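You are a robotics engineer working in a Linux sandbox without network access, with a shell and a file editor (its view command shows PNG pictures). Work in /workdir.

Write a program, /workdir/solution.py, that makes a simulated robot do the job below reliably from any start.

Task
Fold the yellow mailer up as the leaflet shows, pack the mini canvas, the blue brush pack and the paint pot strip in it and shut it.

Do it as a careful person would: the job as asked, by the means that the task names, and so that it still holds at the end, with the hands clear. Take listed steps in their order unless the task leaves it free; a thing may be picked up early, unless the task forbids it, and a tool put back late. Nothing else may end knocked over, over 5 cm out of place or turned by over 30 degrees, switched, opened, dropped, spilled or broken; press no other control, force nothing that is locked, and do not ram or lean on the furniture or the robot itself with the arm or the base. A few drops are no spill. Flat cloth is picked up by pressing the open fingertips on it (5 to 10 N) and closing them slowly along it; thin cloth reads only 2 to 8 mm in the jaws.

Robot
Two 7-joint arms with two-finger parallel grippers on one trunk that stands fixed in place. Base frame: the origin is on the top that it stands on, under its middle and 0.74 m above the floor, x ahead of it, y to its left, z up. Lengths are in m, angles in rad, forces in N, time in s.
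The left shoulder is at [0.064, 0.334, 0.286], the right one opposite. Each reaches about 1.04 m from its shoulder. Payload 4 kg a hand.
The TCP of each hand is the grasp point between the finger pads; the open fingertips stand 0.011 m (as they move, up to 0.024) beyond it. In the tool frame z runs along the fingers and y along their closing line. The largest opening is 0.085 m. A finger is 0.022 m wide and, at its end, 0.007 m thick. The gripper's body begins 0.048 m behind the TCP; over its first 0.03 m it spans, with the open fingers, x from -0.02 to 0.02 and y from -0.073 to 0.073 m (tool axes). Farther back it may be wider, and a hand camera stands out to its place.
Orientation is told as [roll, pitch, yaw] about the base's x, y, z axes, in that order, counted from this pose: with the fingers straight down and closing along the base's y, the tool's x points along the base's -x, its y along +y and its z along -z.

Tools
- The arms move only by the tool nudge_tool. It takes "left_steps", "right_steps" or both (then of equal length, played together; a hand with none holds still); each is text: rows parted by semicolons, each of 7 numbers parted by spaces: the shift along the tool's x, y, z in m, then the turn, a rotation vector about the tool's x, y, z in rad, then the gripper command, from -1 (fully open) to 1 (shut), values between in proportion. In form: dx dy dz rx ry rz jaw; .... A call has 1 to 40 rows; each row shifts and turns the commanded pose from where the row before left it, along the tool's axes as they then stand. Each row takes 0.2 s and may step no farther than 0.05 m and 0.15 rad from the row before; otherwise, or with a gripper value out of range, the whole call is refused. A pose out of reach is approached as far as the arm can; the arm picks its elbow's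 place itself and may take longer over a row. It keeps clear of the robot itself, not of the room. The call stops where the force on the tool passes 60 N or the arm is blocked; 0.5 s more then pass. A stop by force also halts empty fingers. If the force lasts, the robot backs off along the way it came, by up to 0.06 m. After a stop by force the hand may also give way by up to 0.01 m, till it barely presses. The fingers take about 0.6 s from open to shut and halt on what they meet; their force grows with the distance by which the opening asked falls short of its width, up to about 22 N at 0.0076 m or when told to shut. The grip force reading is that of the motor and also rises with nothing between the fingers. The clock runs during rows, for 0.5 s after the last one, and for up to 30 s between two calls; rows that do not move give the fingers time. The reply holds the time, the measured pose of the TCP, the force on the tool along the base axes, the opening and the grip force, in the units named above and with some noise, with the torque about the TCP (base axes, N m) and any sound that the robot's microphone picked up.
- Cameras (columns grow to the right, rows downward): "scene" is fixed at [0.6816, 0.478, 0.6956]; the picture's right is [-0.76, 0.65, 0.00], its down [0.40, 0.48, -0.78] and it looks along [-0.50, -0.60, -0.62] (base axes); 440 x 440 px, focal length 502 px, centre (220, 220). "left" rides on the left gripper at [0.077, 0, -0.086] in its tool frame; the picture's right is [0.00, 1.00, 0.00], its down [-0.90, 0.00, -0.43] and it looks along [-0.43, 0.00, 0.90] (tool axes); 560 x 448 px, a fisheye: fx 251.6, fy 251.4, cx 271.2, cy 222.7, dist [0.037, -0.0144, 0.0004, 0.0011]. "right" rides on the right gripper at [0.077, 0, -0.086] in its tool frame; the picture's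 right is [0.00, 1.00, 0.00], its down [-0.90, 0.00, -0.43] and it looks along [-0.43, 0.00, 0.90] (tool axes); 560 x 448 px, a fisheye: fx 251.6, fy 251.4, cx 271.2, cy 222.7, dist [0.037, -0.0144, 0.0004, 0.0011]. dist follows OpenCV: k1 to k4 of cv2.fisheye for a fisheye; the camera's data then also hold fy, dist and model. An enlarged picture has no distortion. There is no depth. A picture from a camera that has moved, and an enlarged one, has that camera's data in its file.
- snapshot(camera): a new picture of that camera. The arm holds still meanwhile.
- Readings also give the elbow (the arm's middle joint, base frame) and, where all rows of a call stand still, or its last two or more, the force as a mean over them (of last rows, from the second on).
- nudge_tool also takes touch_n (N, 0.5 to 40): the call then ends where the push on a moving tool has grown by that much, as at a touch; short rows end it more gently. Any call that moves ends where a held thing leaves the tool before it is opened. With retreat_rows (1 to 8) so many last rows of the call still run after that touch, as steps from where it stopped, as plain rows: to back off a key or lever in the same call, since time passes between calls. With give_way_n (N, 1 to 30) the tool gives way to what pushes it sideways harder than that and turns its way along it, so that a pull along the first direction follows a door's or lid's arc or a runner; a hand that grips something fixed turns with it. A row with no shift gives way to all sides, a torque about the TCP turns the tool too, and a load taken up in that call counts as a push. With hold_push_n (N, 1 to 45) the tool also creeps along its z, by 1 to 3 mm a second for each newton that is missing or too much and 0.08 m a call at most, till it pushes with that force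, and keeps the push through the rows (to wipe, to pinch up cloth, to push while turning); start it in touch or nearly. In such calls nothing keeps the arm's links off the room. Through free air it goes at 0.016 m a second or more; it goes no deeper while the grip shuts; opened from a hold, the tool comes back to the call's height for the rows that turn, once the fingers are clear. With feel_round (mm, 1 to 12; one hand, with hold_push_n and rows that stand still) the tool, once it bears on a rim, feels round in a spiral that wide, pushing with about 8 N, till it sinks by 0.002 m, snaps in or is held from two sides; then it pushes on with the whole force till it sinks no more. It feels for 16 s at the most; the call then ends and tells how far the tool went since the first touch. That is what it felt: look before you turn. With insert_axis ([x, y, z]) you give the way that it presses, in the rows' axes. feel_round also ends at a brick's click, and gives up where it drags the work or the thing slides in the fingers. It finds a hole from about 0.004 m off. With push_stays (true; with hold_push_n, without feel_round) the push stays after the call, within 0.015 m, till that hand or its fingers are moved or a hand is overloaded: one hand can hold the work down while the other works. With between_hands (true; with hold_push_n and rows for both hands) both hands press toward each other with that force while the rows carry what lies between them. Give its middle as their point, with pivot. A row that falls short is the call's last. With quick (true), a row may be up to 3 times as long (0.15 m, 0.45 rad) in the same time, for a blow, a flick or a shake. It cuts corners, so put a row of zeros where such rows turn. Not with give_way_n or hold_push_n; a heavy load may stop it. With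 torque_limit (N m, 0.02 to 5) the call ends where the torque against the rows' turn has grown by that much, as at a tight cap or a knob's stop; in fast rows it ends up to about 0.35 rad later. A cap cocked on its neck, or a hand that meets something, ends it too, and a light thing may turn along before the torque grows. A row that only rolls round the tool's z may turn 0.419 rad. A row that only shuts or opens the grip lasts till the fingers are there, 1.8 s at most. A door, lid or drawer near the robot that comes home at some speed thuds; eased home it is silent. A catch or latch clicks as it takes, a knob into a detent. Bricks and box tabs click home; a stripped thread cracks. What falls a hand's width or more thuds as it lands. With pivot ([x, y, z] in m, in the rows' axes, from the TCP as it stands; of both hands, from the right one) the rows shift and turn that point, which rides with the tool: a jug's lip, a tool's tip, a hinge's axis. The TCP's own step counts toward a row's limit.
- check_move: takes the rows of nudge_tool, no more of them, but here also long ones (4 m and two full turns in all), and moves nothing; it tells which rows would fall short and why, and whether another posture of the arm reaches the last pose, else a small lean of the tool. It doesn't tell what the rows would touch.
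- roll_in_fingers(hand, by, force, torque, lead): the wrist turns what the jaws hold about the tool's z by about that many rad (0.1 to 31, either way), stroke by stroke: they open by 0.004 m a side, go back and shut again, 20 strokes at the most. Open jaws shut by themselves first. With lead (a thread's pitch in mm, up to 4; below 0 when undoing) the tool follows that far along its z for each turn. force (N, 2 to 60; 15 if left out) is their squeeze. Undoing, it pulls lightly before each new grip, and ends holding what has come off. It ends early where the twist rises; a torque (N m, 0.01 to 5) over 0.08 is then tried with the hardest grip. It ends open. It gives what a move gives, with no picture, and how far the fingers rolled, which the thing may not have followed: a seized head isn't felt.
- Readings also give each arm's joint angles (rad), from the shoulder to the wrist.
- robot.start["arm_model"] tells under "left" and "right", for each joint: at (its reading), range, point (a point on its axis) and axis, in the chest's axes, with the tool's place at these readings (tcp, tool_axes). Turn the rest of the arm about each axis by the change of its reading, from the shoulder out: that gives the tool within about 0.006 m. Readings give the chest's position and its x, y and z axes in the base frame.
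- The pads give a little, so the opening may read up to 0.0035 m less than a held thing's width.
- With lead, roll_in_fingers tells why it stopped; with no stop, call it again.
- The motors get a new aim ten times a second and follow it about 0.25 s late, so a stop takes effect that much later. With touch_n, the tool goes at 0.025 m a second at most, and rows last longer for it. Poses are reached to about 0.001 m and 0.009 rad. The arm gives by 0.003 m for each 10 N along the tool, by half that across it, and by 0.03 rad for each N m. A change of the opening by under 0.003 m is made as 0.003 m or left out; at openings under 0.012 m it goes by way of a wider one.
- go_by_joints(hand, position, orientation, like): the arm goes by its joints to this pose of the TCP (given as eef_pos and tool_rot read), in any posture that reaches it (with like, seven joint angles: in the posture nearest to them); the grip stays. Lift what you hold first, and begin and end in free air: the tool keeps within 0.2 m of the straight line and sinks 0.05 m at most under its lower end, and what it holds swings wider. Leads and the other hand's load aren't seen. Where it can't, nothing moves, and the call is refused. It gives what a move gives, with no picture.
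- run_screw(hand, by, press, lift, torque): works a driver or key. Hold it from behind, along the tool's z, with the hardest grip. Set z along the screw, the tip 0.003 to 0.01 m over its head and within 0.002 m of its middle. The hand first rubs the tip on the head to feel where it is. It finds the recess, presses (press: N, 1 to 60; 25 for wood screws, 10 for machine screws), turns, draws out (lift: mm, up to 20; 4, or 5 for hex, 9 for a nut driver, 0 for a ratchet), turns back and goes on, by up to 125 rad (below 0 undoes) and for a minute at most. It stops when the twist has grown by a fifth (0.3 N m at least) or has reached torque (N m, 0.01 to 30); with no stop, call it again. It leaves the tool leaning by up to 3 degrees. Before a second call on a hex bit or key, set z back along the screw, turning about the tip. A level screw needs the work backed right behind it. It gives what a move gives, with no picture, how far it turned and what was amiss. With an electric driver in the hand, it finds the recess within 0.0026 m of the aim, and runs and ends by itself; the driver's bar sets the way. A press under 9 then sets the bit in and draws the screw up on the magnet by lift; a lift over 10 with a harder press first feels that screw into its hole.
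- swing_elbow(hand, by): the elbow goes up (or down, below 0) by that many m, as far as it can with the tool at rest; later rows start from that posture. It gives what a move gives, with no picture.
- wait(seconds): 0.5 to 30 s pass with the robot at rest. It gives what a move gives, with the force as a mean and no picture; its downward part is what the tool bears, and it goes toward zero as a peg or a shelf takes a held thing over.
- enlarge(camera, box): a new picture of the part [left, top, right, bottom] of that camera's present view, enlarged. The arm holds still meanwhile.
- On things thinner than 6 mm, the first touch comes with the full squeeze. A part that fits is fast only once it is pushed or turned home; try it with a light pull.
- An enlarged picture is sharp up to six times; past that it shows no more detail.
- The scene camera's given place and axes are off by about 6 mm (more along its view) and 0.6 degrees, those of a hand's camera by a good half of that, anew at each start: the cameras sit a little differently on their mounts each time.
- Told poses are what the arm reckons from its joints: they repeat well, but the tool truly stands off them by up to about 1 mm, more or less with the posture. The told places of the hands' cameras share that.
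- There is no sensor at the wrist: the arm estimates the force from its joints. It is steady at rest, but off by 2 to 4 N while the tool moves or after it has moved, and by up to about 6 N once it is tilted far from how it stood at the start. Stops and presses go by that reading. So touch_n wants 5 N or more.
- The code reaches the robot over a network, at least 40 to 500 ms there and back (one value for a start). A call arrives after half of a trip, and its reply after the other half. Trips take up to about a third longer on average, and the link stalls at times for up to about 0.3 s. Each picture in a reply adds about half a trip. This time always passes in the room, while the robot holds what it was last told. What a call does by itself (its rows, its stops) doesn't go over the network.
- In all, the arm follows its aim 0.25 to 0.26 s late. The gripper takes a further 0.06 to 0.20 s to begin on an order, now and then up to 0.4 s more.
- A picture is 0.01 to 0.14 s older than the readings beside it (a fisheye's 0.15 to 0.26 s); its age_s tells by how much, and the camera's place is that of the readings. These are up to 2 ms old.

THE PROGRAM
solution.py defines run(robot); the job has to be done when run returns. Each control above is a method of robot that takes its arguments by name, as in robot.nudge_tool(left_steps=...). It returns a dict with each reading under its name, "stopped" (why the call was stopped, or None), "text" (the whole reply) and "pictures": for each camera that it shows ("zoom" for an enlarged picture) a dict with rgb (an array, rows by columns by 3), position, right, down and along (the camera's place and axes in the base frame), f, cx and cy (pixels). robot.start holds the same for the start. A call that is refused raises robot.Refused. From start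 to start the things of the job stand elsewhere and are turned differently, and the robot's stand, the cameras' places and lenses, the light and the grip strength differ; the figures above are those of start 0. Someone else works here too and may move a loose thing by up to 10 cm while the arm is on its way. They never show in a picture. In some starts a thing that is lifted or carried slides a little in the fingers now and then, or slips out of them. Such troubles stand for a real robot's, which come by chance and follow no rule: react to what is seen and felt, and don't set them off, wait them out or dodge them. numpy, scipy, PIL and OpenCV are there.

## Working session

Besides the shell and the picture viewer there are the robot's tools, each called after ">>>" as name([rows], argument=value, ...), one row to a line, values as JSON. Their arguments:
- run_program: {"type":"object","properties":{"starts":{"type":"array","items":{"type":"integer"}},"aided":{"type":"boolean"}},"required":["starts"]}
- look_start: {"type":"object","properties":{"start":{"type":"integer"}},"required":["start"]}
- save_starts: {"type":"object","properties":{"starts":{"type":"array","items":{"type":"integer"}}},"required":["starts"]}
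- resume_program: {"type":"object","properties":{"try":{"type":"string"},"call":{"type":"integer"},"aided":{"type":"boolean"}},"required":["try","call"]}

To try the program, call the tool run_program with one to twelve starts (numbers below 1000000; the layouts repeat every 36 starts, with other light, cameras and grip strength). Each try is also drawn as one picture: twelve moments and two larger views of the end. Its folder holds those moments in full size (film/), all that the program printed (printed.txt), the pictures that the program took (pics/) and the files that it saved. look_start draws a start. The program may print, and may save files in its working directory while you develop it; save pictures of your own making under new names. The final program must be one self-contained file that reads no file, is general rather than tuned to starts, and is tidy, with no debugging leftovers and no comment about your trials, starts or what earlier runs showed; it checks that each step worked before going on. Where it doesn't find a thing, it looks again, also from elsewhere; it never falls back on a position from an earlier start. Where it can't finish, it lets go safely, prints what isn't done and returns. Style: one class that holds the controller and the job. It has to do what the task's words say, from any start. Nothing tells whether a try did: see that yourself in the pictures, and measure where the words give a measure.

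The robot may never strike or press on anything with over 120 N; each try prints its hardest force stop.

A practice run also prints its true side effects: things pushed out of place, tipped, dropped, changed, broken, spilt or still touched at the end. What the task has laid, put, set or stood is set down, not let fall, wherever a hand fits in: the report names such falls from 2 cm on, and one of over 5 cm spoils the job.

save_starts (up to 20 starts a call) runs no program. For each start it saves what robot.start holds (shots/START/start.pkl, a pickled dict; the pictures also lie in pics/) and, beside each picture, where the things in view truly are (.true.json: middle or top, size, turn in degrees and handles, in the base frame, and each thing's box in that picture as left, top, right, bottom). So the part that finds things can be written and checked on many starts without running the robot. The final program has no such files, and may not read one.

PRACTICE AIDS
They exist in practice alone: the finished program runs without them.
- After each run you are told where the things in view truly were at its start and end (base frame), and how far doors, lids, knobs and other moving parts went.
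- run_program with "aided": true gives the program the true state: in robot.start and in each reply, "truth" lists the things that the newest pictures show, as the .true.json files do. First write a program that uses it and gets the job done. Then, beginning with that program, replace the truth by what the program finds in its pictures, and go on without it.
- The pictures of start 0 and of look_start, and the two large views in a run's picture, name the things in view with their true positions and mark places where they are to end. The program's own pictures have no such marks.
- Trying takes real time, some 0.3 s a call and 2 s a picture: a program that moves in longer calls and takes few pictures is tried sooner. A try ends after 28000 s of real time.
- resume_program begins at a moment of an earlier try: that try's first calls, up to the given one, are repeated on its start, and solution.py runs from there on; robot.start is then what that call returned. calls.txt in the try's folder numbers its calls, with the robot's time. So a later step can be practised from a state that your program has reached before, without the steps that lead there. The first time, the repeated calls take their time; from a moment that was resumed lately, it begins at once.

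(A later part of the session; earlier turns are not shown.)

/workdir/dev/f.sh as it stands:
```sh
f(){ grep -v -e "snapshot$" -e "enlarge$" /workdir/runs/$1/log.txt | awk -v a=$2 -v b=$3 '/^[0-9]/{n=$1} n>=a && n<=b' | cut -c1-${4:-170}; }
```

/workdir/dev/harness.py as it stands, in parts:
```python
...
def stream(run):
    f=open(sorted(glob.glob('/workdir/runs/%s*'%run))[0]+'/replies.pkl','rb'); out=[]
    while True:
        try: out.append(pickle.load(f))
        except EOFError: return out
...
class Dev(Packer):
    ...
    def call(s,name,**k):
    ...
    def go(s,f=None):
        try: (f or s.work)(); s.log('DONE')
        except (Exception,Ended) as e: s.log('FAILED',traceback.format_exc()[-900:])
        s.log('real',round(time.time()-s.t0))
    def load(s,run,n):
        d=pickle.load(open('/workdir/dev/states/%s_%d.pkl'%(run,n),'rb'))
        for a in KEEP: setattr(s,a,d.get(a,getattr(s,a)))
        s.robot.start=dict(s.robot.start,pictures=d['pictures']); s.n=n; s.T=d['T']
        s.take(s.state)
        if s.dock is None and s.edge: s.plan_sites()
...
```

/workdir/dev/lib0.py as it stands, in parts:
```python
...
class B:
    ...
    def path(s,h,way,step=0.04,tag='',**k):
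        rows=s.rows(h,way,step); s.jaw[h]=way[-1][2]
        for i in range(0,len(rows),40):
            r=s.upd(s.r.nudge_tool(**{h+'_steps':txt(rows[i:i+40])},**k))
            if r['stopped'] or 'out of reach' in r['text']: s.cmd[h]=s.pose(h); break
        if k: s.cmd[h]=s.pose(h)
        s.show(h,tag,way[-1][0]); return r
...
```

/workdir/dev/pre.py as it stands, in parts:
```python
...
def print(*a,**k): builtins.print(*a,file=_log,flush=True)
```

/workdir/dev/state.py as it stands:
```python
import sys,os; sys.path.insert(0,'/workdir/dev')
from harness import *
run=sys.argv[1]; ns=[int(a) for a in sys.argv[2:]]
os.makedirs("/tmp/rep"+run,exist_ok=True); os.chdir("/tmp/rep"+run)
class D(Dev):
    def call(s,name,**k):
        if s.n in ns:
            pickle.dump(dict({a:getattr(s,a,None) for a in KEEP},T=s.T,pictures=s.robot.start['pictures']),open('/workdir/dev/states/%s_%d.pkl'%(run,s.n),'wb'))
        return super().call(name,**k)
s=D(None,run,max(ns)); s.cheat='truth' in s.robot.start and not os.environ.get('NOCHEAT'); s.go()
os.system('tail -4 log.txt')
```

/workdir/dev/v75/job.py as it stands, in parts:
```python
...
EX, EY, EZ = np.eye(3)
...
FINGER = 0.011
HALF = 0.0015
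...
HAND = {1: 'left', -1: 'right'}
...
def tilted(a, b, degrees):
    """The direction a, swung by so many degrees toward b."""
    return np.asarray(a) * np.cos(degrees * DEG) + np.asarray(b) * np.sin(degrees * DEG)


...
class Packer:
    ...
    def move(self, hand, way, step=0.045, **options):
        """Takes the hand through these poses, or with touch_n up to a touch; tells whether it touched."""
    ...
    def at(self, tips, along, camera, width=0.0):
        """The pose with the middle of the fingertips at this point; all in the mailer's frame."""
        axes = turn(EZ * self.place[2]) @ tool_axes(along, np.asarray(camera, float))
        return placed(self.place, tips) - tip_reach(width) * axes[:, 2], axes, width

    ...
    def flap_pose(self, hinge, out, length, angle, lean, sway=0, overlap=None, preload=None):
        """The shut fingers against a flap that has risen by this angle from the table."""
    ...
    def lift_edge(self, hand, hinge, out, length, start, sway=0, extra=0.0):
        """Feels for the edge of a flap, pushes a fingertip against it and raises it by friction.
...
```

```bash
cd /workdir; grep -n -e "pot\[" -e "FIND paint" runs/075_start270/log.txt | cut -c1-200 | head -20; cat runs/075_start270/printed.txt | head -20; python - <<'E'
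import sys; sys.path.insert(0,'/workdir/dev')
from harness import *
st=stream('075_start270')
for n in range(300,345):
    r=st[n][1]
    t=[x for x in r.get('truth',[]) if x['name']=='paint pot strip']
    print(n,st[n][0],list(r.get('pictures',{})),[np.round(x['centre'],3).tolist()+[x['yaw']] for x in t])
E
```

```text
1:1 1 rise<survey R tip[217 -581 309] e[0 0 1] F[1 2 0] w85.0 box(214, -145, 100, 0) canvas[14 200 8 -51 0] brush[266 -554 8 155 0] pot[281 181 9 167 0]
37:FIND paint pot strip 1.24 [282. 185. 168.] [1. 4. 2.]
38:FIND paint pot strip 1.35 [282. 182. 167.] [1. 1. 0.]
39:FIND paint pot strip 0.81 [ 274. -277.  278.] [  -7. -458.  -70.]
40:FIND paint pot strip 1.05 [282. 180. 166.] [ 1. -1. -2.]
41:FIND paint pot strip 0.83 [ 254. -520.  337.] [ -28. -701.  -10.]
53:FIND paint pot strip 1.34 [282. 182. 167.] [1. 1. 0.]
54:FIND paint pot strip 0.85 [283. 179. 163.] [ 2. -2. -4.]
107:FIND paint pot strip 1.34 [282. 180. 167.] [ 1. -1.  0.]
108:FIND paint pot strip 0.84 [283. 179. 163.] [ 2. -2. -4.]
115:FIND paint pot strip 1.32 [282. 182. 167.] [1. 1. 0.]
119:83 201 pick<attempt R tip[341 39 23] e[0 -1 0] F[2 -1 0] w25.8 pot[281 182 29 167 1]
122:85 208 put_aside<attempt R tip[349 106 46] e[0 -2 0] F[0 -1 1] w25.8 pot[201 194 52 -90 1]
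123:86 209 set_down<put_aside R tip[350 106 15] e[0 -1 0] F[0 0 1] w25.8 pot[201 194 21 -90 1]
124:87 211 set_down<put_aside R tip[350 106 3] e[1 -1 6] F[0 -1 2] w25.8 STOP stopped in row 5 (right hand): the force on the tool changed by as much as was asked; the commanded pose now l pot[200 194
139:FIND paint pot strip 1.28 [202. 194. 270.] [ 1. -2.  0.]
140:FIND paint pot strip 1.01 [202. 192. 270.] [ 1. -3.  0.]
413:330 722 put_aside<stow L tip[361 -6 53] e[0 3 0] F[2 0 -2] w54.1 canvas[306 120 50 -141 5] pot[267 168 9 -84 0]
429:344 755 grip<pick R tip[345 -10 2] e[1 -1 3] F[2 -2 6] w16.0 canvas[313 107 27 -134 90] pot[310 149 13 -132 82]
430:345 757 grip<pick R tip[344 -10 15] e[0 -1 2] F[2 -1 0] w84.7 pot[296 166 13 -155 82]
300 nudge_tool [] [[0.201, 0.195, 0.009, -90.0]]
301 nudge_tool [] [[0.201, 0.195, 0.009, -90.0]]
302 go_by_joints [] [[0.201, 0.195, 0.009, -90.0]]
303 snapshot ['left'] [[0.201, 0.195, 0.009, -90.0]]
304 snapshot ['right'] [[0.201, 0.195, 0.009, -90.0]]
305 enlarge ['zoom'] [[0.201, 0.195, 0.009, -90.0]]
306 nudge_tool [] [[0.201, 0.195, 0.009, -90.0]]
307 snapshot ['left'] [[0.201, 0.195, 0.009, -90.0]]
308 snapshot ['right'] [[0.201, 0.195, 0.009, -90.0]]
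309 enlarge ['zoom'] [[0.201, 0.195, 0.009, -90.0]]
310 nudge_tool [] [[0.201, 0.195, 0.009, -90.0]]
311 nudge_tool [] [[0.201, 0.195, 0.009, -90.0]]
312 nudge_tool [] [[0.201, 0.195, 0.009, -90.0]]
313 nudge_tool [] [[0.201, 0.195, 0.009, -90.0]]
314 nudge_tool [] [[0.201, 0.195, 0.009, -90.0]]
315 snapshot ['left'] [[0.201, 0.195, 0.009, -90.0]]
316 snapshot ['right'] [[0.201, 0.195, 0.009, -90.0]]
317 enlarge ['zoom'] [[0.201, 0.195, 0.009, -90.0]]
318 nudge_tool [] [[0.201, 0.195, 0.009, -90.0]]
319 nudge_tool [] [[0.201, 0.195, 0.009, -90.0]]
320 nudge_tool [] [[0.201, 0.195, 0.009, -90.0]]
321 check_move [] [[0.201, 0.195, 0.009, -90.0]]
322 nudge_tool [] [[0.201, 0.195, 0.009, -90.0]]
323 nudge_tool [] [[0.201, 0.195, 0.009, -90.0]]
324 snapshot ['left'] [[0.201, 0.195, 0.009, -90.0]]
325 nudge_tool [] [[0.201, 0.195, 0.009, -90.0]]
326 nudge_tool [] [[0.201, 0.195, 0.009, -90.0]]
327 nudge_tool [] [[0.201, 0.195, 0.009, -90.0]]
328 nudge_tool [] [[0.201, 0.195, 0.009, -90.0]]
329 check_move [] [[0.201, 0.195, 0.009, -90.0]]
330 nudge_tool [] [[0.267, 0.168, 0.009, -84.0]]
331 nudge_tool [] [[0.267, 0.168, 0.009, -84.0]]
332 nudge_tool [] [[0.267, 0.168, 0.01, -85.0]]
333 nudge_tool [] [[0.266, 0.167, 0.009, -85.0]]
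334 nudge_tool [] [[0.266, 0.167, 0.009, -85.0]]
335 nudge_tool [] [[0.266, 0.167, 0.009, -85.0]]
336 nudge_tool [] [[0.266, 0.167, 0.009, -85.0]]
337 nudge_tool [] [[0.266, 0.167, 0.009, -85.0]]
338 go_by_joints [] [[0.266, 0.167, 0.009, -85.0]]
339 check_move [] [[0.266, 0.167, 0.009, -85.0]]
340 nudge_tool [] [[0.266, 0.167, 0.009, -85.0]]
341 snapshot ['right'] [[0.266, 0.167, 0.009, -85.0]]
342 nudge_tool [] [[0.266, 0.167, 0.009, -85.0]]
343 nudge_tool [] [[0.267, 0.167, 0.009, -85.0]]
344 nudge_tool [] [[0.31, 0.149, 0.013, -132.0]]
```

View /workdir/runs/075_start270/film.png

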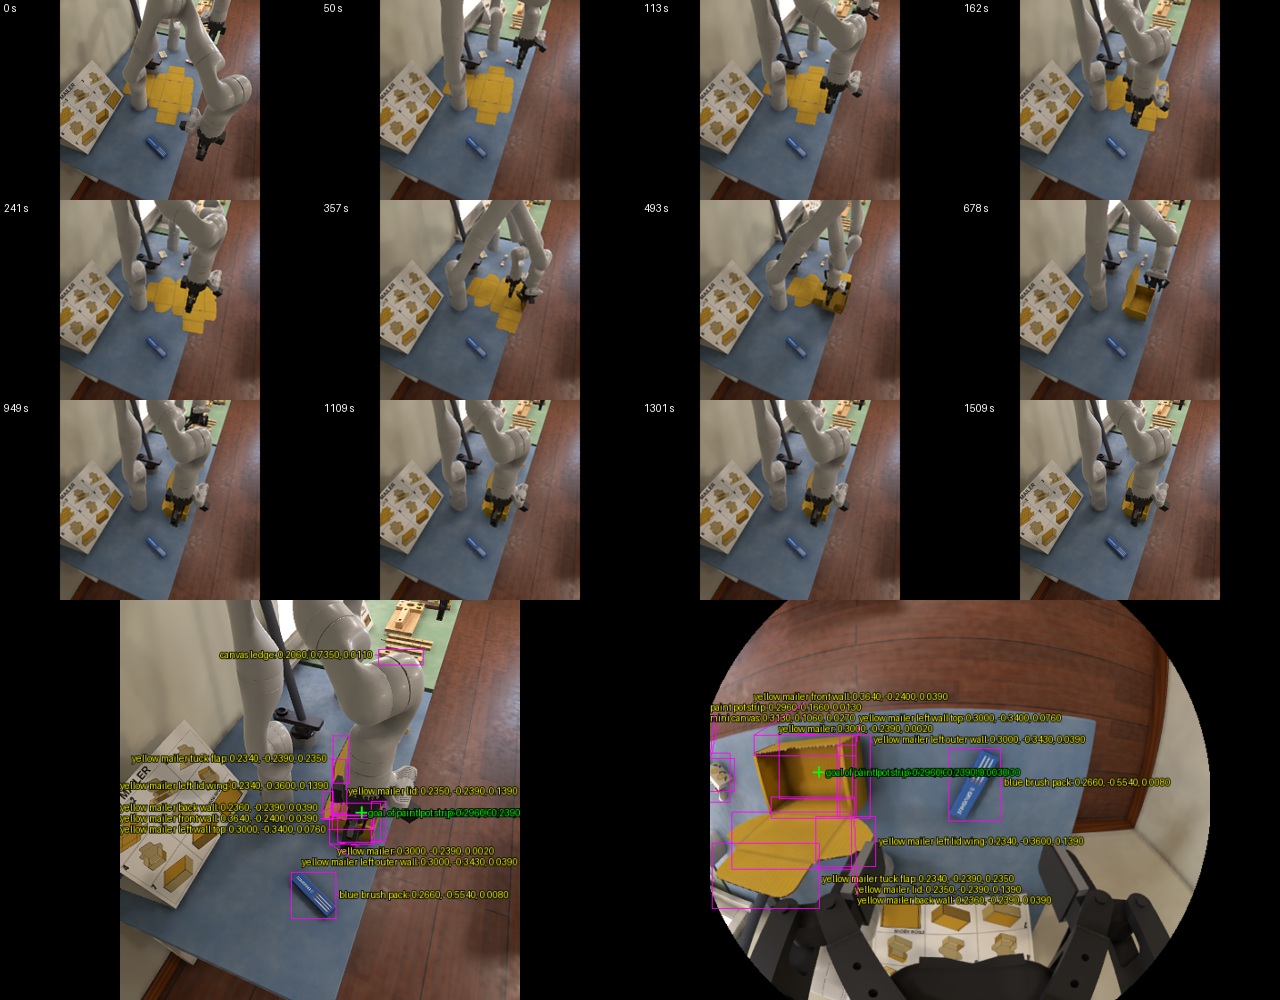

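```bash
cd /workdir; . dev/f.sh; grep -n "bend_side" runs/075_start258/log.txt | head -3; f 075_start258 286 316 200; echo; f 075_start245 198 208 200; cat dev/bend.py
```

```text
316:FIT approach<lift_edge<bend_side 318 [-0.3  0.7  0.6] 
318:256 496 lift_edge<bend_side R tip[-269 0 -4] e[-4 0 -1] F[-9 3 -2] w0.0
319:257 498 lift_edge<bend_side R tip[-255 -2 44] e[-4 -2 1] F[-10 1 2] w0.0 liw=20 lwt=14 box(327, -140, 90, 0)
286 546 press<hold_floor R tip[-35 39 2] e[0 1 -6] F[1 0 20] w85.0
287 550 approach<fold_front_ear L tip[143 -79 179] e[0 1 -1] F[-1 1 1] w50.5
FIT approach<fold_front_ear<fold_tray 264 [0.2 1.  0.2] lbe 84/89 lwt 10/1 liw 22/31
291 553 approach<fold_front_ear L tip[143 -80 45] e[1 -1 0] F[0 0 3] w50.5
292 554 pinch<fold_front_ear L tip[144 -80 46] e[1 -1 0] F[-2 0 -1] w2.7
293 556 fold_front_ear<fold_tray L tip[144 -80 46] e[1 -1 0] F[-2 1 -1] w2.7
294 563 overbend<fold_front_ear L tip[59 -54 50] e[1 0 1] F[-4 2 0] w3.5 rfe=156
295 568 overbend<fold_front_ear wait
296 571 overbend<fold_front_ear L tip[101 -27 53] e[1 0 0] F[-4 1 -1] w3.2 rfe=90
297 572 fold_front_ear<fold_tray L tip[101 -27 53] e[1 -1 0] F[-3 2 0] w24.8
298 574 rise<fold_tray L tip[101 -26 176] e[1 0 0] F[-1 -1 -1] w24.8
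FIT measure<measure<fold_tray 339 [-0.3  0.9  0.4] lbe 84/88 lwt 11/1 liw 22/31
MEASURE ('front ear', 1) 90 true 89.5 [7, 756, 504, 244, 18, 18, 18, 19, 11, 11, 7, 4, 2, 0]
302 578 approach<lift_edge L tip[278 0 175] e[1 0 0] F[-2 1 0] w0.0
303 580 raise_elbow<approach swing_elbow left [1.5 0.3 1.2 2.1 -0.3 1. -1.8] -> [1.4 0.2 1. 2.1 -0.3 0.9 -1.9] ['left hand out of reach, approached as far as the arm can: row 1']
FIT approach<lift_edge<bend_side 313 [-0.5  0.1  0.4] lbe 84/88 lwt 11/1 liw 22/31
307 583 approach<lift_edge L tip[276 0 10] e[-1 0 2] F[1 1 0] w0.0
308 585 lift_edge<bend_side L tip[270 0 0] e[5 0 3] F[11 0 9] w0.0
309 588 lift_edge<bend_side L tip[256 0 45] e[5 0 2] F[9 1 4] w0.0 riw=22 rwt=15
310 589 bend_side<fold_tray L tip[251 0 42] e[147 0 -59] F[0 1 0] w0.0 STOP stopped in row 2 (right hand): the force on the tool passed its limit at 60 N (the readings are from after the riw=7 rwt=0 l
PRINT Trying the fold again: the left hand was stopped in row 2 (right hand): the force on the tool passed its limit at 60 N (the readings are from after the stop); the commanded pose is now the measu
311 590 grip<fold_tray L tip[251 0 42] e[0 0 0] F[-1 1 2] w20.0
312 591 rise<fold_tray L tip[251 0 176] e[0 0 1] F[-1 2 -1] w20.0
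FIT measure<measure<fold_tray 270 [-1.7  0.1 -0.4] riw 0/7 lbe 85/88 lwt 11/1 liw 22/30
MEASURE ('outer', 1) 1 true 0.0 [0, 0, 2791, 6545, 10074, 13268, 14715, 15029, 15442, 16085, 16879, 17241, 17204, 16992]
316 593 approach<lift_edge L tip[277 0 176] e[0 0 0] F[-4 2 0] w0.0

198 367 approach<lift_edge L tip[277 1 176] e[0 1 0] F[-1 0 -2] w0.0
FIT approach<lift_edge<bend_side 241 [ 1.5  0.2 -0.2] lbe 85/90 lwt 5/1 liw 14/18
202 370 approach<lift_edge L tip[277 0 8] e[0 0 0] F[1 -1 1] w0.0
203 372 lift_edge<bend_side L tip[267 -1 0] e[2 -1 3] F[6 0 9] w0.0
204 374 lift_edge<bend_side L tip[254 -1 44] e[5 -1 0] F[10 -2 3] w0.0 riw=20 rwt=15
205 376 bend_side<fold_tray L tip[234 -2 46] e[139 -2 -57] F[-2 -1 -4] w0.0 STOP stopped in row 6 (left hand): the force on the tool passed its limit at 60 N (the readings are from after the riw=26 rw
PRINT Trying the fold again: the left hand was stopped in row 6 (left hand): the force on the tool passed its limit at 60 N (the readings are from after the stop); the commanded pose is now the measur
206 377 grip<fold_tray L tip[234 -2 46] e[0 0 0] F[-1 0 -3] w20.0 box(380, -149, 90, 0)
207 378 rise<fold_tray L tip[234 -2 178] e[0 0 0] F[-3 1 -1] w20.0 row=0
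FIT measure<measure<fold_tray 276 [ 0.5 -0.3  0.3] row 7/0 rwt 0/6 riw 0/26 lbe 86/90 lwt 5/1 liw 14/18
MEASURE ('outer', 1) 7 true 0.1 [0, 984, 832, 4988, 9389, 13722, 14987, 15498, 15736, 15657, 15439, 15910, 16969, 17566]
import glob,re,sys
import numpy as np
rows=[]
for f in sorted(sum((glob.glob('/workdir/runs/%s*/log.txt'%p) for p in sys.argv[1:]),[])):
    L=[l for l in open(f) if re.match(r'\d',l) and not re.search(r'(snapshot|enlarge)',l) or l.startswith('MEAS')]
    for i,l in enumerate(L):
        if ' lift_edge<bend_side' in l and ' lift_edge<bend_side' in L[i+1]:
            g=lambda l,k:[int(x) for x in re.search(k+r'\[(.*?)\]',l).group(1).split()]
            s=np.sign(g(l,'tip')[0])
            m=next((x for x in L[i:i+12] if x.startswith('MEAS')),'true -1')
            t=re.search(r'true (\S+)',m).group(1)
            if t=='None': continue
            an=lambda l:' '.join(re.findall(r'\w+=-?\d+',l))
            rows.append((float(t),f.split('/')[-2],l.split()[0],int(s),g(l,'tip')[0]*s,g(l,'tip')[2],g(l,' e')[0]*s,g(l,'F')[0]*s,g(l,'F')[2],'|',g(L[i+1],'tip')[0]*s,g(L[i+1],'tip')[2],g(L[i+1],' e')[0]*s,g(L[i+1],'F')[0]*s,an(L[i+1]),'| STOP' if 'STOP' in L[i+2] else '|',an(L[i+2])))
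print(len(rows),'fail',sum(r[0]<25 for r in rows))
for r in rows:
    if r[0]<25: print(*r)
print()
ok=[r for r in rows if r[0]>=25]
for r in ok[-14:]: print(*r)
import collections
print(sorted(collections.Counter(int(r[13]) for r in ok).items()))
for r in ok:
    if r[13]>=7: print(*r)
```

```bash
cd /workdir; python - <<'E'
import sys; sys.path.insert(0,'/workdir/dev')
from harness import *
st=stream('075_start258')
for n in (286,298,307,308,309,310,311):
    r=st[n][1]
    print(n,st[n][0],'L',r['left_eef_pos'],r['left_contact_force'],r['left_joint angles'],r['left_elbow'],'| R',r['right_eef_pos'],r['right_contact_force'],r['right_joint angles'],r['right_elbow'])
print(st[310][1]['text'][:600])
st=stream('075_start245')
for n in (202,203,204,205,206):
    r=st[n][1]
    print(n,st[n][0],'L',r['left_eef_pos'],r['left_contact_force'],r['left_joint angles'],r['left_elbow'],'| R',r['right_eef_pos'],r['right_contact_force'],r['right_joint angles'],r['right_elbow'])
print(st[205][1]['text'][:600])
E
grep -n "^31[0-2] " runs/075_start258/log.txt | cut -c150-400;  grep -n "^205 " runs/075_start245/log.txt | cut -c150-400; python dev/bend.py 06 075 | head -9
```

```text
286 nudge_tool L [0.3813, 0.1632, 0.3207] [-1.8, -1.4, -0.6] [0.824, 0.131, 0.4, 1.682, -0.051, 1.337, -0.41] [0.103, 0.292, 0.703] | R [0.2876, -0.17, 0.013] [0.4, 0.9, 20.2] [0.431, 0.614, -0.234, 2.409, 0.805, 0.183, -1.415] [0.2811, -0.234, 0.631]
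298 nudge_tool L [0.3563, -0.0341, 0.1996] [0.6, -1.4, -0.6] [1.159, 0.572, 0.548, 1.513, -0.391, 1.26, -0.529] [0.1581, 0.121, 0.6379] | R [0.2878, -0.1699, 0.0129] [0.7, 1.1, 20.1] [0.431, 0.614, -0.232, 2.409, 0.805, 0.183, -1.414] [0.2811, -0.234, 0.631]
307 nudge_tool L [0.3263, 0.1409, 0.0338] [-0.7, 0.6, 0.1] [1.033, 0.618, 0.571, 2.264, -0.778, 0.461, -1.405] [0.1921, 0.1219, 0.6271] | R [0.2878, -0.1699, 0.0129] [0.8, 1.0, 20.0] [0.431, 0.614, -0.232, 2.409, 0.805, 0.182, -1.414] [0.281, -0.2339, 0.6312]
308 nudge_tool L [0.3265, 0.1343, 0.024] [-0.5, 11.3, 9.1] [1.04, 0.651, 0.555, 2.25, -0.798, 0.45, -1.419] [0.1959, 0.111, 0.618] | R [0.2878, -0.1699, 0.0129] [0.7, 0.9, 19.8] [0.431, 0.614, -0.232, 2.409, 0.805, 0.182, -1.414] [0.281, -0.2339, 0.6312]
309 nudge_tool L [0.3266, 0.1205, 0.0693] [-0.8, 8.6, 4.1] [1.189, 0.564, 0.71, 2.194, -0.637, 0.609, -1.593] [0.1521, 0.121, 0.639] | R [0.2878, -0.17, 0.0129] [0.8, 0.9, 19.9] [0.431, 0.614, -0.232, 2.409, 0.805, 0.182, -1.414] [0.2819, -0.2338, 0.631]
310 nudge_tool L [0.3262, 0.1173, 0.0662] [-0.6, -0.5, -0.3] [1.075, 0.532, 0.609, 2.232, -0.719, 0.548, -1.482] [0.1689, 0.1429, 0.6471] | R [0.2863, -0.1724, 0.0137] [0.1, 1.2, -1.9] [0.426, 0.613, -0.239, 2.409, 0.801, 0.194, -1.41] [0.281, -0.236, 0.631]
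311 nudge_tool L [0.3266, 0.1174, 0.0661] [-0.8, -1.1, 2.1] [1.077, 0.534, 0.611, 2.231, -0.717, 0.548, -1.485] [0.169, 0.142, 0.646] | R [0.2872, -0.1719, 0.0136] [0.0, 1.6, -2.4] [0.422, 0.613, -0.241, 2.409, 0.801, 0.192, -1.408] [0.2821, -0.2359, 0.6309]
t: 588.7
left_eef_pos: [0.3262, 0.1173, 0.0662]
left_tool_rot: [-0.005, -0.061, -1.56]
left_contact_force: [-0.6, -0.5, -0.3]
left_wrist_torque: [0.04, -0.13, 0.21]
left_gripper_width: 0.0
left_grip_force: 25.9
left_joint angles: [1.075, 0.532, 0.609, 2.232, -0.719, 0.548, -1.482]
left_elbow: [0.1689, 0.1429, 0.6471]
right_eef_pos: [0.2863, -0.1724, 0.0137]
right_tool_rot: [0.001, 0.0, -3.137]
right_contact_force: [0.1, 1.2, -1.9]
right_wrist_torque: [-0.25, 0.09, -0.01]
right_gripper_width: 0.0856
right_grip_force: 0.3
right_joint angles: [0.426, 0.613, -0.239, 2.409, 0.801, 0.194, -1.41]
rig
202 nudge_tool L [0.3782, 0.1416, 0.0318] [0.6, 0.6, 1.1] [0.609, 0.616, 0.098, 2.114, -0.124, 0.419, -2.004] [0.263, 0.195, 0.6291] | R [0.3439, -0.1713, 0.0135] [-0.3, 0.1, 18.6] [0.358, 0.641, -0.206, 2.258, 0.475, 0.283, -0.97] [0.296, -0.2471, 0.6239]
203 nudge_tool L [0.3789, 0.1317, 0.0241] [0.3, 5.9, 8.8] [0.634, 0.642, 0.103, 2.098, -0.133, 0.408, -2.021] [0.267, 0.185, 0.622] | R [0.3439, -0.1713, 0.0135] [-0.2, 0.1, 18.8] [0.358, 0.641, -0.206, 2.257, 0.475, 0.283, -0.97] [0.296, -0.2471, 0.6239]
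204 nudge_tool L [0.379, 0.1186, 0.0678] [1.5, 10.3, 2.9] [0.693, 0.55, 0.141, 2.042, -0.117, 0.565, -2.063] [0.2329, 0.193, 0.6439] | R [0.3439, -0.1713, 0.0135] [-0.4, 0.0, 18.9] [0.358, 0.641, -0.206, 2.257, 0.475, 0.283, -0.97] [0.296, -0.2471, 0.6239]
205 nudge_tool L [0.3804, 0.1093, 0.068] [0.7, -1.5, -3.5] [-0.148, 0.642, -0.56, 2.229, -0.494, 0.222, -1.405] [0.3061, 0.3731, 0.6251] | R [0.3441, -0.1735, 0.0136] [1.7, 0.8, 2.2] [0.361, 0.639, -0.201, 2.255, 0.469, 0.29, -0.972] [0.296, -0.2471, 0.6239]
206 nudge_tool L [0.3804, 0.1095, 0.068] [0.4, -1.2, -2.8] [-0.148, 0.642, -0.559, 2.229, -0.494, 0.223, -1.403] [0.3061, 0.3731, 0.6251] | R [0.3437, -0.1736, 0.0137] [1.2, 0.9, 2.4] [0.358, 0.639, -0.204, 2.257, 0.469, 0.288, -0.97] [0.2959, -0.248, 0.624]
t: 375.8
left_eef_pos: [0.3804, 0.1093, 0.068]
left_tool_rot: [0.005, -0.454, -1.553]
left_contact_force: [0.7, -1.5, -3.5]
left_wrist_torque: [0.25, 0.07, -0.09]
left_gripper_width: 0.0
left_grip_force: 18.9
left_joint angles: [-0.148, 0.642, -0.56, 2.229, -0.494, 0.222, -1.405]
left_elbow: [0.3061, 0.3731, 0.6251]
right_eef_pos: [0.3441, -0.1735, 0.0136]
right_tool_rot: [0.01, 0.002, -3.136]
right_contact_force: [1.7, 0.8, 2.2]
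right_wrist_torque: [-0.29, 0.25, 0.1]
right_gripper_width: 0.0855
right_grip_force: 0.4
right_joint angles: [0.361, 0.639, -0.201, 2.255, 0.469, 0.29, -0.972]
right_
 at 60 N (the readings are from after the riw=7 rwt=0 low=36 box(325, -150, 90, 0)


imit at 60 N (the readings are from after the riw=26 rwt=6 low=43 row=8 box(381, -148, 90, 0)
127 fail 10
0.0 064_start114 246 -1 272 -2 7 14 1 | 256 45 4 9 liw=20 lwt=16 | lwt=0 liw=31
0.1 064_start129 259 -1 270 -4 5 12 0 | 255 45 3 11 liw=21 lwt=14 | rbe=89 lwt=-1 liw=28
0.1 069_start222 250 -1 270 -3 5 16 -1 | 256 45 4 13 liw=21 lwt=15 | lwt=-1 liw=32
0.1 075_start245 203 1 267 0 2 6 9 | 254 44 5 10 riw=20 rwt=15 | STOP riw=26 rwt=6 low=43 row=8
0.2 075_start258 256 -1 269 -4 4 9 -2 | 255 44 4 10 liw=20 lwt=14 | lwt=-1 liw=30
0.0 075_start258 308 1 270 0 5 11 9 | 256 45 5 9 riw=22 rwt=15 | STOP riw=7 rwt=0 low=36
0.5 075_start258 322 1 267 0 2 6 9 | 249 43 0 0  | 
0.1 075_start258 336 1 268 0 3 5 7 | 250 43 0 0  | Exception ignored on flushing sys.stdout:
BrokenPipeError: [Errno 32] Broken pipe
```

```bash
cd /workdir; sed -n 305,313p runs/075_start258/calls.txt | cut -c1-400; cat runs/075_start258/printed.txt; python - <<'E'
import sys; sys.path.insert(0,'/workdir/dev')
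from harness import *
st=stream('075_start258')
print(st[310][1]['text'][600:])
for n in range(284,311):
    r=st[n][1]
    if 'right_contact_force' in r: print(n,st[n][0],r['right_eef_pos'],r['right_contact_force'],r['right_wrist_torque'],r['right_joint angles'])
E
grep -l "passed its limit" runs/0[67]*/log.txt | while read f; do grep "passed its limit" $f | grep -v PRINT | grep "^[0-9]" | cut -c1-130 | sed "s|^|$(basename $(dirname $f)) |"; done
```

```text
305 579.8 s snapshot
306 579.9 s enlarge
307 583.3 s nudge_tool
308 585.3 s nudge_tool
309 587.7 s nudge_tool
310 588.7 s nudge_tool
311 589.8 s nudge_tool
312 591.1 s nudge_tool
313 591.2 s snapshot
ht_elbow: [0.281, -0.236, 0.631]
left joints allow a turn about the tool's z of: [6.283, -2.094]
chest position: [-0.0001, 0.0001, 0.2859]
chest axes: [[1.0, 0.0, 0.0], [0.0, 1.0, 0.0], [0.0, 0.0, 1.0]]
stops so far: 1, the hardest at 60 N
stopped in row 2 (right hand): the force on the tool passed its limit at 60 N (the readings are from after the stop); the commanded pose is now the measured one
285 nudge_tool [0.2876, -0.1695, 0.0192] [0.3, 2.0, -2.5] [-0.32, -0.09, 0.06] [0.382, 0.6, -0.291, 2.4, 0.78, 0.223, -1.393]
286 nudge_tool [0.2876, -0.17, 0.013] [0.4, 0.9, 20.2] [-0.45, 0.25, 0.05] [0.431, 0.614, -0.234, 2.409, 0.805, 0.183, -1.415]
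287 nudge_tool [0.2877, -0.17, 0.013] [0.5, 0.9, 20.2] [-0.44, 0.27, 0.05] [0.431, 0.614, -0.234, 2.409, 0.805, 0.183, -1.415]
291 nudge_tool [0.2877, -0.17, 0.013] [0.5, 0.9, 20.3] [-0.44, 0.25, 0.04] [0.431, 0.614, -0.232, 2.409, 0.805, 0.183, -1.415]
292 nudge_tool [0.2877, -0.17, 0.013] [0.5, 0.9, 20.2] [-0.44, 0.24, 0.04] [0.431, 0.614, -0.232, 2.409, 0.805, 0.183, -1.415]
293 nudge_tool [0.2877, -0.17, 0.013] [0.4, 0.9, 20.2] [-0.45, 0.24, 0.06] [0.431, 0.614, -0.232, 2.409, 0.805, 0.183, -1.415]
294 nudge_tool [0.2877, -0.17, 0.013] [0.4, 0.8, 20.4] [-0.43, 0.23, 0.08] [0.431, 0.614, -0.232, 2.409, 0.805, 0.183, -1.414]
295 wait [0.2878, -0.1699, 0.013] [0.6, 1.0, 20.1] [-0.44, 0.24, 0.07] [0.431, 0.614, -0.232, 2.409, 0.805, 0.183, -1.414]
296 nudge_tool [0.2878, -0.1699, 0.013] [0.6, 1.0, 20.1] [-0.43, 0.25, 0.07] [0.431, 0.614, -0.232, 2.409, 0.805, 0.183, -1.414]
297 nudge_tool [0.2878, -0.1699, 0.0129] [0.7, 1.1, 20.1] [-0.44, 0.27, 0.07] [0.431, 0.614, -0.232, 2.409, 0.805, 0.183, -1.414]
298 nudge_tool [0.2878, -0.1699, 0.0129] [0.7, 1.1, 20.1] [-0.44, 0.26, 0.06] [0.431, 0.614, -0.232, 2.409, 0.805, 0.183, -1.414]
302 nudge_tool [0.2878, -0.1699, 0.0129] [0.6, 0.8, 20.1] [-0.42, 0.23, 0.08] [0.431, 0.614, -0.232, 2.409, 0.805, 0.183, -1.414]
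303 swing_elbow [0.2878, -0.1699, 0.0129] [0.7, 1.1, 20.0] [-0.43, 0.24, 0.08] [0.431, 0.614, -0.232, 2.409, 0.805, 0.182, -1.414]
307 nudge_tool [0.2878, -0.1699, 0.0129] [0.8, 1.0, 20.0] [-0.43, 0.27, 0.08] [0.431, 0.614, -0.232, 2.409, 0.805, 0.182, -1.414]
308 nudge_tool [0.2878, -0.1699, 0.0129] [0.7, 0.9, 19.8] [-0.43, 0.26, 0.07] [0.431, 0.614, -0.232, 2.409, 0.805, 0.182, -1.414]
309 nudge_tool [0.2878, -0.17, 0.0129] [0.8, 0.9, 19.9] [-0.42, 0.25, 0.07] [0.431, 0.614, -0.232, 2.409, 0.805, 0.182, -1.414]
310 nudge_tool [0.2863, -0.1724, 0.0137] [0.1, 1.2, -1.9] [-0.25, 0.09, -0.01] [0.426, 0.613, -0.239, 2.409, 0.801, 0.194, -1.41]
075_start245 205 376 bend_side<fold_tray L tip[234 -2 46] e[139 -2 -57] F[-2 -1 -4] w0.0 STOP stopped in row 6 (left hand): the force on the to
075_start258 310 589 bend_side<fold_tray L tip[251 0 42] e[147 0 -59] F[0 1 0] w0.0 STOP stopped in row 2 (right hand): the force on the tool p
```

```bash
cd /workdir; . dev/f.sh; f 075_start258 246 259 150; f 075_start245 193 198 150; (NOCHEAT=1 JOB=v75 python dev/state.py 075_start258 250 301 | tail -1 | cut -c1-150) & (NOCHEAT=1 JOB=v75 python dev/state.py 075_start245 197 | tail -1 | cut -c1-150); wait; ls dev/states | grep 075
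```

```text
246 487 fold_back_ear<fold_tray R tip[-125 94 47] e[1 -1 1] F[0 0 -4] w0.0
247 488 rise<fold_tray R tip[-125 94 178] e[0 -1 0] F[2 0 -2] w0.0
FIT measure<measure<fold_tray 351 [-0.   1.   0.4] lbe 86/89
MEASURE ('back ear', -1) 86 true 88.7 [0, 4550, 4434, 4157, 3691, 3044, 2062, 1021, 446, 97, 124, 760, 1142, 1332]
251 491 approach<lift_edge R tip[-277 0 175] e[0 0 0] F[1 -1 -2] w0.0
FIT approach<lift_edge<bend_side 318 [-0.3  0.7  0.6] 
255 494 approach<lift_edge R tip[-277 0 7] e[0 0 -1] F[0 0 -1] w0.0
256 496 lift_edge<bend_side R tip[-269 0 -4] e[-4 0 -1] F[-9 3 -2] w0.0
257 498 lift_edge<bend_side R tip[-255 -2 44] e[-4 -2 1] F[-10 1 2] w0.0 liw=20 lwt=14 box(327, -140, 90, 0)
258 503 bend_side<fold_tray R tip[-88 -1 107] e[0 -1 -1] F[-2 -2 -3] w0.0 lwt=-1 liw=30 box(328, -134, 90, 0)
259 505 bend_side<fold_tray wait
193 363 fold_back_ear<fold_tray L tip[125 95 47] e[0 0 0] F[-2 0 -1] w0.0
194 364 rise<fold_tray L tip[125 94 178] e[0 -1 0] F[0 0 -1] w0.0
FIT measure<measure<fold_tray 256 [ 0.8  0.8 -0.3] lbe 86/90 lwt 5/1 liw 14/18
MEASURE ('back ear', 1) 89 true 89.2 [12, 4437, 4382, 4160, 3675, 2959, 2135, 1209, 834, 465, 0, 396, 930, 1134]
198 367 approach<lift_edge L tip[277 1 176] e[0 1 0] F[-1 0 -2] w0.0
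FIT approach<lift_edge<bend_side 241 [ 1.5  0.2 -0.2] lbe 85/90 lwt 5/1 liw 14/18
real 41
real 67
075_start245_197.pkl
075_start258_250.pkl
075_start258_301.pkl
```

```bash
cd /workdir; cat > solution.py <<'E'
import sys; sys.path.insert(0,'/workdir/dev')
from harness import *
def run(robot):
    s=Dev(robot); s.load('075_start258',250)
    def f():
        side=-1; hand, out = HAND[side], side * EX
        def under(angle, radius=0.118):
            lean = np.interp(angle, [25, 70], [30, 45])
            corner = 0.1034 * out + radius * tilted(out, EZ, angle)
            return s.at(corner + FINGER * tilted(out, -EZ, lean), tilted(-EZ, -out, lean), out)
        hinge=np.array([side * 0.182, 0, HALF])
        s.lift_edge(hand, hinge, out, 0.076, 0)
        for lean in (10,20,30): s.move(hand,[s.flap_pose(hinge,out,0.076,40,lean)],step=0.007)
        for r in (0.134,0.126,0.118): s.move(hand,[under(22,r)],step=0.014)
        arc = [under(angle) for angle in np.linspace(25, 101, 12)]
        for p in arc[:4]: s.move(hand,[p],step=0.014)
        s.move(hand,arc[4:],step=0.014)
    s.go(f)
E
```

```text
(no output)
```

>>> resume_program(try="075_start258", call=250, aided=true)

```text
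start 258: the program ran to its end; ended at 509 s after 18 calls; force stops 0; side effects: kit box is still touched; picture: runs/076_start258/film.png
truly, at the start (base frame, m): yellow mailer middle [0.18, 0.148, 0.002], turned -115.0 degrees; mini canvas middle [0.085, -0.186, 0.008], turned -38.0 degrees; yellow mailer inside top [0.183, 0.147, 0.003], turned -115.0 degrees; blue brush pack middle [0.095, 0.701, 0.008], turned -152.0 degrees; paint pot strip middle [0.21, -0.188, 0.009], turned 110.0 degrees; yellow mailer lid middle [0.362, 0.064, 0.002], turned to -0.0 degrees (shut 90.0, open 0.0); yellow mailer tuck flap middle [0.45, 0.023, 0.002], turned to -0.0 degrees (shut 90.0, open 0.0); yellow mailer right lid wing middle [0.312, -0.046, 0.002], turned to 0.0 degrees (shut 90.0, open 0.0); yellow mailer back wall middle [0.272, 0.105, 0.002], turned to -0.0 degrees (shut 90.0, open 0.0); leaflet middle [0.395, 0.644, 0.133], turned -103.0 degrees; yellow mailer left lid wing middle [0.413, 0.173, 0.002], turned to 0.0 degrees (shut 90.0, open 0.0); yellow mailer right back ear middle [0.216, -0.011, 0.002], turned to 0.0 degrees (shut 90.0, open 0.0); yellow mailer left back ear middle [0.325, 0.223, 0.002], turned to 0.0 degrees (shut 90.0, open 0.0); yellow mailer right outer wall middle [0.12, 0.02, 0.002], turned to -0.0 degrees (shut 90.0, open 0.0); yellow mailer left inner wall middle [0.273, 0.35, 0.002], turned to 0.0 degrees (shut 90.0, open 0.0); yellow mailer right wall top middle [0.103, -0.017, 0.002], turned to 0.0 degrees (shut 90.0, open 0.0)
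truly, at the end (base frame, m): yellow mailer middle [0.326, -0.127, 0.002], turned 90.0 degrees; mini canvas middle [0.476, 0.266, 0.008], turned 163.0 degrees; yellow mailer inside top [0.322, -0.127, 0.003], turned 90.0 degrees; blue brush pack middle [0.095, 0.701, 0.008], turned -152.0 degrees; paint pot strip middle [0.182, 0.596, 0.009], turned -135.0 degrees; yellow mailer back wall middle [0.225, -0.128, 0.002], turned to 0.1 degrees (shut 90.0, open 0.0); yellow mailer left front ear middle [0.366, -0.227, 0.041], turned to 89.6 degrees (shut 90.0, open 0.0); yellow mailer right back ear middle [0.226, -0.027, 0.031], turned to 88.4 degrees (shut 90.0, open 0.0); yellow mailer front wall middle [0.394, -0.127, 0.039], turned to 83.9 degrees (shut 90.0, open 0.0); yellow mailer right outer wall middle [0.326, 0.014, 0.002], turned to 0.2 degrees (shut 90.0, open 0.0); yellow mailer left outer wall middle [0.327, -0.268, 0.002], turned to 0.1 degrees (shut 90.0, open 0.0); yellow mailer left back ear middle [0.227, -0.228, 0.031], turned to 88.4 degrees (shut 90.0, open 0.0); yellow mailer left wall top middle [0.328, -0.309, 0.002], turned to -0.8 degrees (shut 90.0, open 0.0); yellow mailer left inner wall middle [0.328, -0.347, 0.015], turned to 21.3 degrees (shut 90.0, open 0.0); yellow mailer right front ear middle [0.4, 0.002, 0.037], turned to -12.2 degrees (shut 90.0, open 0.0); yellow mailer right wall top middle [0.325, 0.055, 0.002], turned to -0.1 degrees (shut 90.0, open 0.0)
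truly, parts that move: yellow mailer lid turns from 90 (shut) to 0 (open) degrees: -0 at the start, -0 to 0.1 on the way, 0 at the end; yellow mailer tuck flap turns from 90 (shut) to 0 (open) degrees: -0 at the start, -0 to 0.1 on the way, 0.1 at the end; yellow mailer right lid wing turns from 90 (shut) to 0 (open) degrees: 0 at the start, 0 to 0.2 on the way, 0.1 at the end; yellow mailer back wall turns from 90 (shut) to 0 (open) degrees: -0 at the start, -0.2 to 0.1 on the way, 0.1 at the end; yellow mailer left lid wing turns from 90 (shut) to 0 (open) degrees: 0 at the start, 0 to 0.3 on the way, 0.3 at the end; yellow mailer right back ear turns from 90 (shut) to 0 (open) degrees: 0 at the start, 0 to 163.6 on the way, 88.4 at the end; yellow mailer left back ear turns from 90 (shut) to 0 (open) degrees: 0 at the start, 0 to 163.4 on the way, 88.4 at the end; yellow mailer right outer wall turns from 90 (shut) to 0 (open) degrees: -0 at the start, -0 to 0.2 on the way, 0.2 at the end
```

```bash
cd /workdir; cut -c1-170 runs/076_start258/log.txt | grep -v -e snapshot -e enlarge
```

```text
251 490 approach<lift_edge R tip[-278 0 176] e[-1 0 0] F[0 -1 -2] w0.0 rbe=89 fw=84 rfe=-12 lbe=89 lfe=90 box(327, -141, 89, 0) canvas[476 266 8 163 0] brush[95 701 8 -15
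FIT approach<lift_edge<f 319 [-0.3  0.7  0.5] 
255 494 approach<lift_edge R tip[-276 0 8] e[1 0 0] F[0 0 -1] w0.0
256 496 lift_edge<f R tip[-270 -1 -3] e[-4 -1 0] F[-12 2 -2] w0.0
257 498 lift_edge<f R tip[-254 -2 44] e[-3 -2 1] F[-11 1 2] w0.0 liw=20 lwt=15 box(327, -140, 90, 0)
258 499 f R tip[-253 -2 43] e[-4 -2 1] F[-11 0 3] w0.0 liw=22 box(328, -140, 90, 0)
259 500 f R tip[-252 -3 43] e[-4 -3 2] F[-10 -1 4] w0.0 liw=24 lwt=13
260 501 f R tip[-251 -3 41] e[-4 -2 2] F[-10 -2 4] w0.0 liw=26
261 502 f R tip[-245 -3 48] e[-7 -2 3] F[-13 0 7] w0.0 liw=34 lwt=10
262 502 f R tip[-240 -5 47] e[-10 -4 5] F[-17 -4 11] w0.0 liw=41 lwt=3 box(328, -135, 90, 0)
263 503 f R tip[-234 -5 44] e[-11 -4 5] F[-20 -5 12] w0.0 lwt=1 box(326, -127, 90, 0)
264 504 f R tip[-229 -5 49] e[-9 -4 5] F[-16 -4 11] w0.0 liw=45
265 505 f R tip[-217 -4 59] e[-4 -4 2] F[-8 -8 5] w0.0 liw=51 lwt=8
266 506 f R tip[-204 -1 67] e[0 -1 -1] F[-2 -2 -3] w0.0 liw=21 lwt=-1
267 506 f R tip[-194 -1 77] e[0 -1 -1] F[-3 -2 -4] w0.0
268 509 f R tip[-88 0 108] e[0 0 0] F[-2 -2 -3] w0.0
DONE
real 35
```

```bash
cd /workdir; cat > dev/exp_side.py <<'E'
from harness import *
def test(s,side):
    hand, out = HAND[side], side * EX
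    def under(angle, radius=0.118):
        lean = np.interp(angle, [25, 70], [30, 45])
        corner = 0.1034 * out + radius * tilted(out, EZ, angle)
        return s.at(corner + FINGER * tilted(out, -EZ, lean), tilted(-EZ, -out, lean), out)
    hinge=np.array([side * 0.182, 0, HALF])
    s.lift_edge(hand, hinge, out, 0.076, 0)
    for a in (50,60): s.move(hand,[s.flap_pose(hinge,out,0.076,a,0,0,0.005,0.002)],step=0.007)
    s.move(hand,[under(18,0.175)],step=0.02)
    s.move(hand,[under(3.5,0.17)],step=0.02)
    for a,r in ((4,0.14),(10,0.135),(16,0.13),(22,0.124)): s.move(hand,[under(a,r)],step=0.014)
    arc = [under(angle) for angle in np.linspace(25, 101, 12)]
    for p in arc[1:4]: s.move(hand,[p],step=0.014)
    s.move(hand,arc[4:],step=0.014)
    s.call('wait', seconds=2)
    s.move(hand, arc[-2::-1] + [under(25, 0.135)])
E
cat > solution.py <<'E'
import sys; sys.path.insert(0,'/workdir/dev')
from exp_side import *
def run(robot):
    s=Dev(robot); s.load('075_start258',250)
    s.go(lambda: test(s,-1))
E
```

```text
(no output)
```

>>> resume_program(try="075_start258", call=250, aided=true)

```text
start 258: the program ran to its end; ended at 518 s after 21 calls; force stops 0; side effects: kit box is still touched; picture: runs/077_start258/film.png
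truly, at the start (base frame, m): yellow mailer middle [0.18, 0.148, 0.002], turned -115.0 degrees; mini canvas middle [0.085, -0.186, 0.008], turned -38.0 degrees; yellow mailer inside top [0.183, 0.147, 0.003], turned -115.0 degrees; blue brush pack middle [0.095, 0.701, 0.008], turned -152.0 degrees; paint pot strip middle [0.21, -0.188, 0.009], turned 110.0 degrees; yellow mailer lid middle [0.362, 0.064, 0.002], turned to -0.0 degrees (shut 90.0, open 0.0); yellow mailer tuck flap middle [0.45, 0.023, 0.002], turned to -0.0 degrees (shut 90.0, open 0.0); yellow mailer right lid wing middle [0.312, -0.046, 0.002], turned to 0.0 degrees (shut 90.0, open 0.0); yellow mailer back wall middle [0.272, 0.105, 0.002], turned to -0.0 degrees (shut 90.0, open 0.0); leaflet middle [0.395, 0.644, 0.133], turned -103.0 degrees; yellow mailer left lid wing middle [0.413, 0.173, 0.002], turned to 0.0 degrees (shut 90.0, open 0.0); yellow mailer right back ear middle [0.216, -0.011, 0.002], turned to 0.0 degrees (shut 90.0, open 0.0); yellow mailer left back ear middle [0.325, 0.223, 0.002], turned to 0.0 degrees (shut 90.0, open 0.0); yellow mailer right outer wall middle [0.12, 0.02, 0.002], turned to -0.0 degrees (shut 90.0, open 0.0); yellow mailer left inner wall middle [0.273, 0.35, 0.002], turned to 0.0 degrees (shut 90.0, open 0.0); yellow mailer right wall top middle [0.103, -0.017, 0.002], turned to 0.0 degrees (shut 90.0, open 0.0)
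truly, at the end (base frame, m): yellow mailer middle [0.328, -0.14, 0.002], turned 90.0 degrees; mini canvas middle [0.476, 0.266, 0.008], turned 163.0 degrees; yellow mailer inside top [0.324, -0.14, 0.003], turned 90.0 degrees; blue brush pack middle [0.095, 0.701, 0.008], turned -152.0 degrees; paint pot strip middle [0.182, 0.596, 0.009], turned -135.0 degrees; yellow mailer back wall middle [0.226, -0.14, 0.002], turned to 0.0 degrees (shut 90.0, open 0.0); yellow mailer left inner wall middle [0.326, -0.318, 0.091], turned to 22.5 degrees (shut 90.0, open 0.0); yellow mailer left wall top middle [0.326, -0.301, 0.055], turned to 1.4 degrees (shut 90.0, open 0.0); yellow mailer right back ear middle [0.228, -0.039, 0.031], turned to 88.8 degrees (shut 90.0, open 0.0); yellow mailer front wall middle [0.396, -0.141, 0.039], turned to 83.9 degrees (shut 90.0, open 0.0); yellow mailer right outer wall middle [0.329, 0.001, 0.002], turned to 0.0 degrees (shut 90.0, open 0.0); yellow mailer left outer wall middle [0.327, -0.271, 0.027], turned to 42.8 degrees (shut 90.0, open 0.0); yellow mailer left back ear middle [0.227, -0.24, 0.031], turned to 88.7 degrees (shut 90.0, open 0.0); yellow mailer right front ear middle [0.402, -0.013, 0.037], turned to -12.2 degrees (shut 90.0, open 0.0); yellow mailer right wall top middle [0.329, 0.041, 0.002], turned to -0.0 degrees (shut 90.0, open 0.0); yellow mailer left front ear middle [0.366, -0.241, 0.041], turned to 89.7 degrees (shut 90.0, open 0.0)
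truly, parts that move: yellow mailer lid turns from 90 (shut) to 0 (open) degrees: -0 at the start, -0 to -0 on the way, 0 at the end; yellow mailer tuck flap turns from 90 (shut) to 0 (open) degrees: -0 at the start, -0 to -0 on the way, -0 at the end; yellow mailer right lid wing turns from 90 (shut) to 0 (open) degrees: 0 at the start, 0 to 0.1 on the way, 0.1 at the end; yellow mailer back wall turns from 90 (shut) to 0 (open) degrees: -0 at the start, -0 to -0 on the way, 0 at the end; yellow mailer left lid wing turns from 90 (shut) to 0 (open) degrees: 0 at the start, 0 to 0 on the way, 0 at the end; yellow mailer right back ear turns from 90 (shut) to 0 (open) degrees: 0 at the start, 0 to 88.9 on the way, 88.8 at the end; yellow mailer left back ear turns from 90 (shut) to 0 (open) degrees: 0 at the start, 0 to 88.7 on the way, 88.7 at the end; yellow mailer right outer wall turns from 90 (shut) to 0 (open) degrees: -0 at the start, -0 to -0 on the way, 0 at the end
```

```bash
cd /workdir; cut -c1-130 runs/077_start258/log.txt | grep -v -e snapshot -e enlarge
```

```text
251 490 approach<lift_edge R tip[-278 0 176] e[-1 0 0] F[0 -1 -2] w0.0 rbe=89 fw=84 rfe=-12 lbe=89 lfe=90 box(327, -141, 89, 0) ca
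FIT approach<lift_edge<test 318 [-0.2  0.6  0.5] 
255 494 approach<lift_edge R tip[-276 0 8] e[1 0 0] F[0 0 -1] w0.0
256 496 lift_edge<test R tip[-270 -1 -4] e[-4 -1 -1] F[-10 2 -3] w0.0
257 498 lift_edge<test R tip[-254 -2 44] e[-3 -2 1] F[-9 -1 1] w0.0 liw=21 lwt=14 box(328, -140, 90, 0)
258 499 test R tip[-244 -2 55] e[-3 -2 2] F[-10 1 5] w0.0 liw=35 lwt=12
259 500 test R tip[-232 -2 64] e[-2 -2 3] F[-8 0 9] w0.0 liw=51 lwt=8
260 502 test R tip[-278 -1 48] e[1 -1 0] F[0 -1 -3] w0.0 liw=21 lwt=0
261 503 test R tip[-281 0 5] e[1 0 0] F[-1 0 -1] w0.0
262 504 test R tip[-252 0 4] e[1 0 0] F[0 -2 -3] w0.0
263 505 test R tip[-245 -1 17] e[1 -1 -1] F[-1 -2 -4] w0.0 liw=26 lwt=3 low=2
264 506 test R tip[-237 -1 30] e[1 -1 -1] F[-3 -3 -3] w0.0 liw=31 low=5
265 507 test R tip[-227 -1 40] e[1 -1 -1] F[-2 -2 -4] w0.0 liw=36 lwt=7 low=8
266 508 test R tip[-213 -1 56] e[0 -1 0] F[-5 -1 -2] w0.0 liw=40 lwt=9 low=14
267 509 test R tip[-204 -1 67] e[1 0 -1] F[-3 0 -2] w0.0 liw=42 low=20
268 510 test R tip[-194 -1 78] e[1 -1 0] F[-3 -2 -3] w0.0 low=27
269 512 test R tip[-87 0 108] e[1 0 0] F[-2 -2 0] w0.0 liw=40 low=85
270 515 test wait
271 518 test R tip[-235 -1 52] e[0 -1 0] F[-1 -2 -2] w0.0 liw=22 lwt=1 low=43
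DONE
real 43
```

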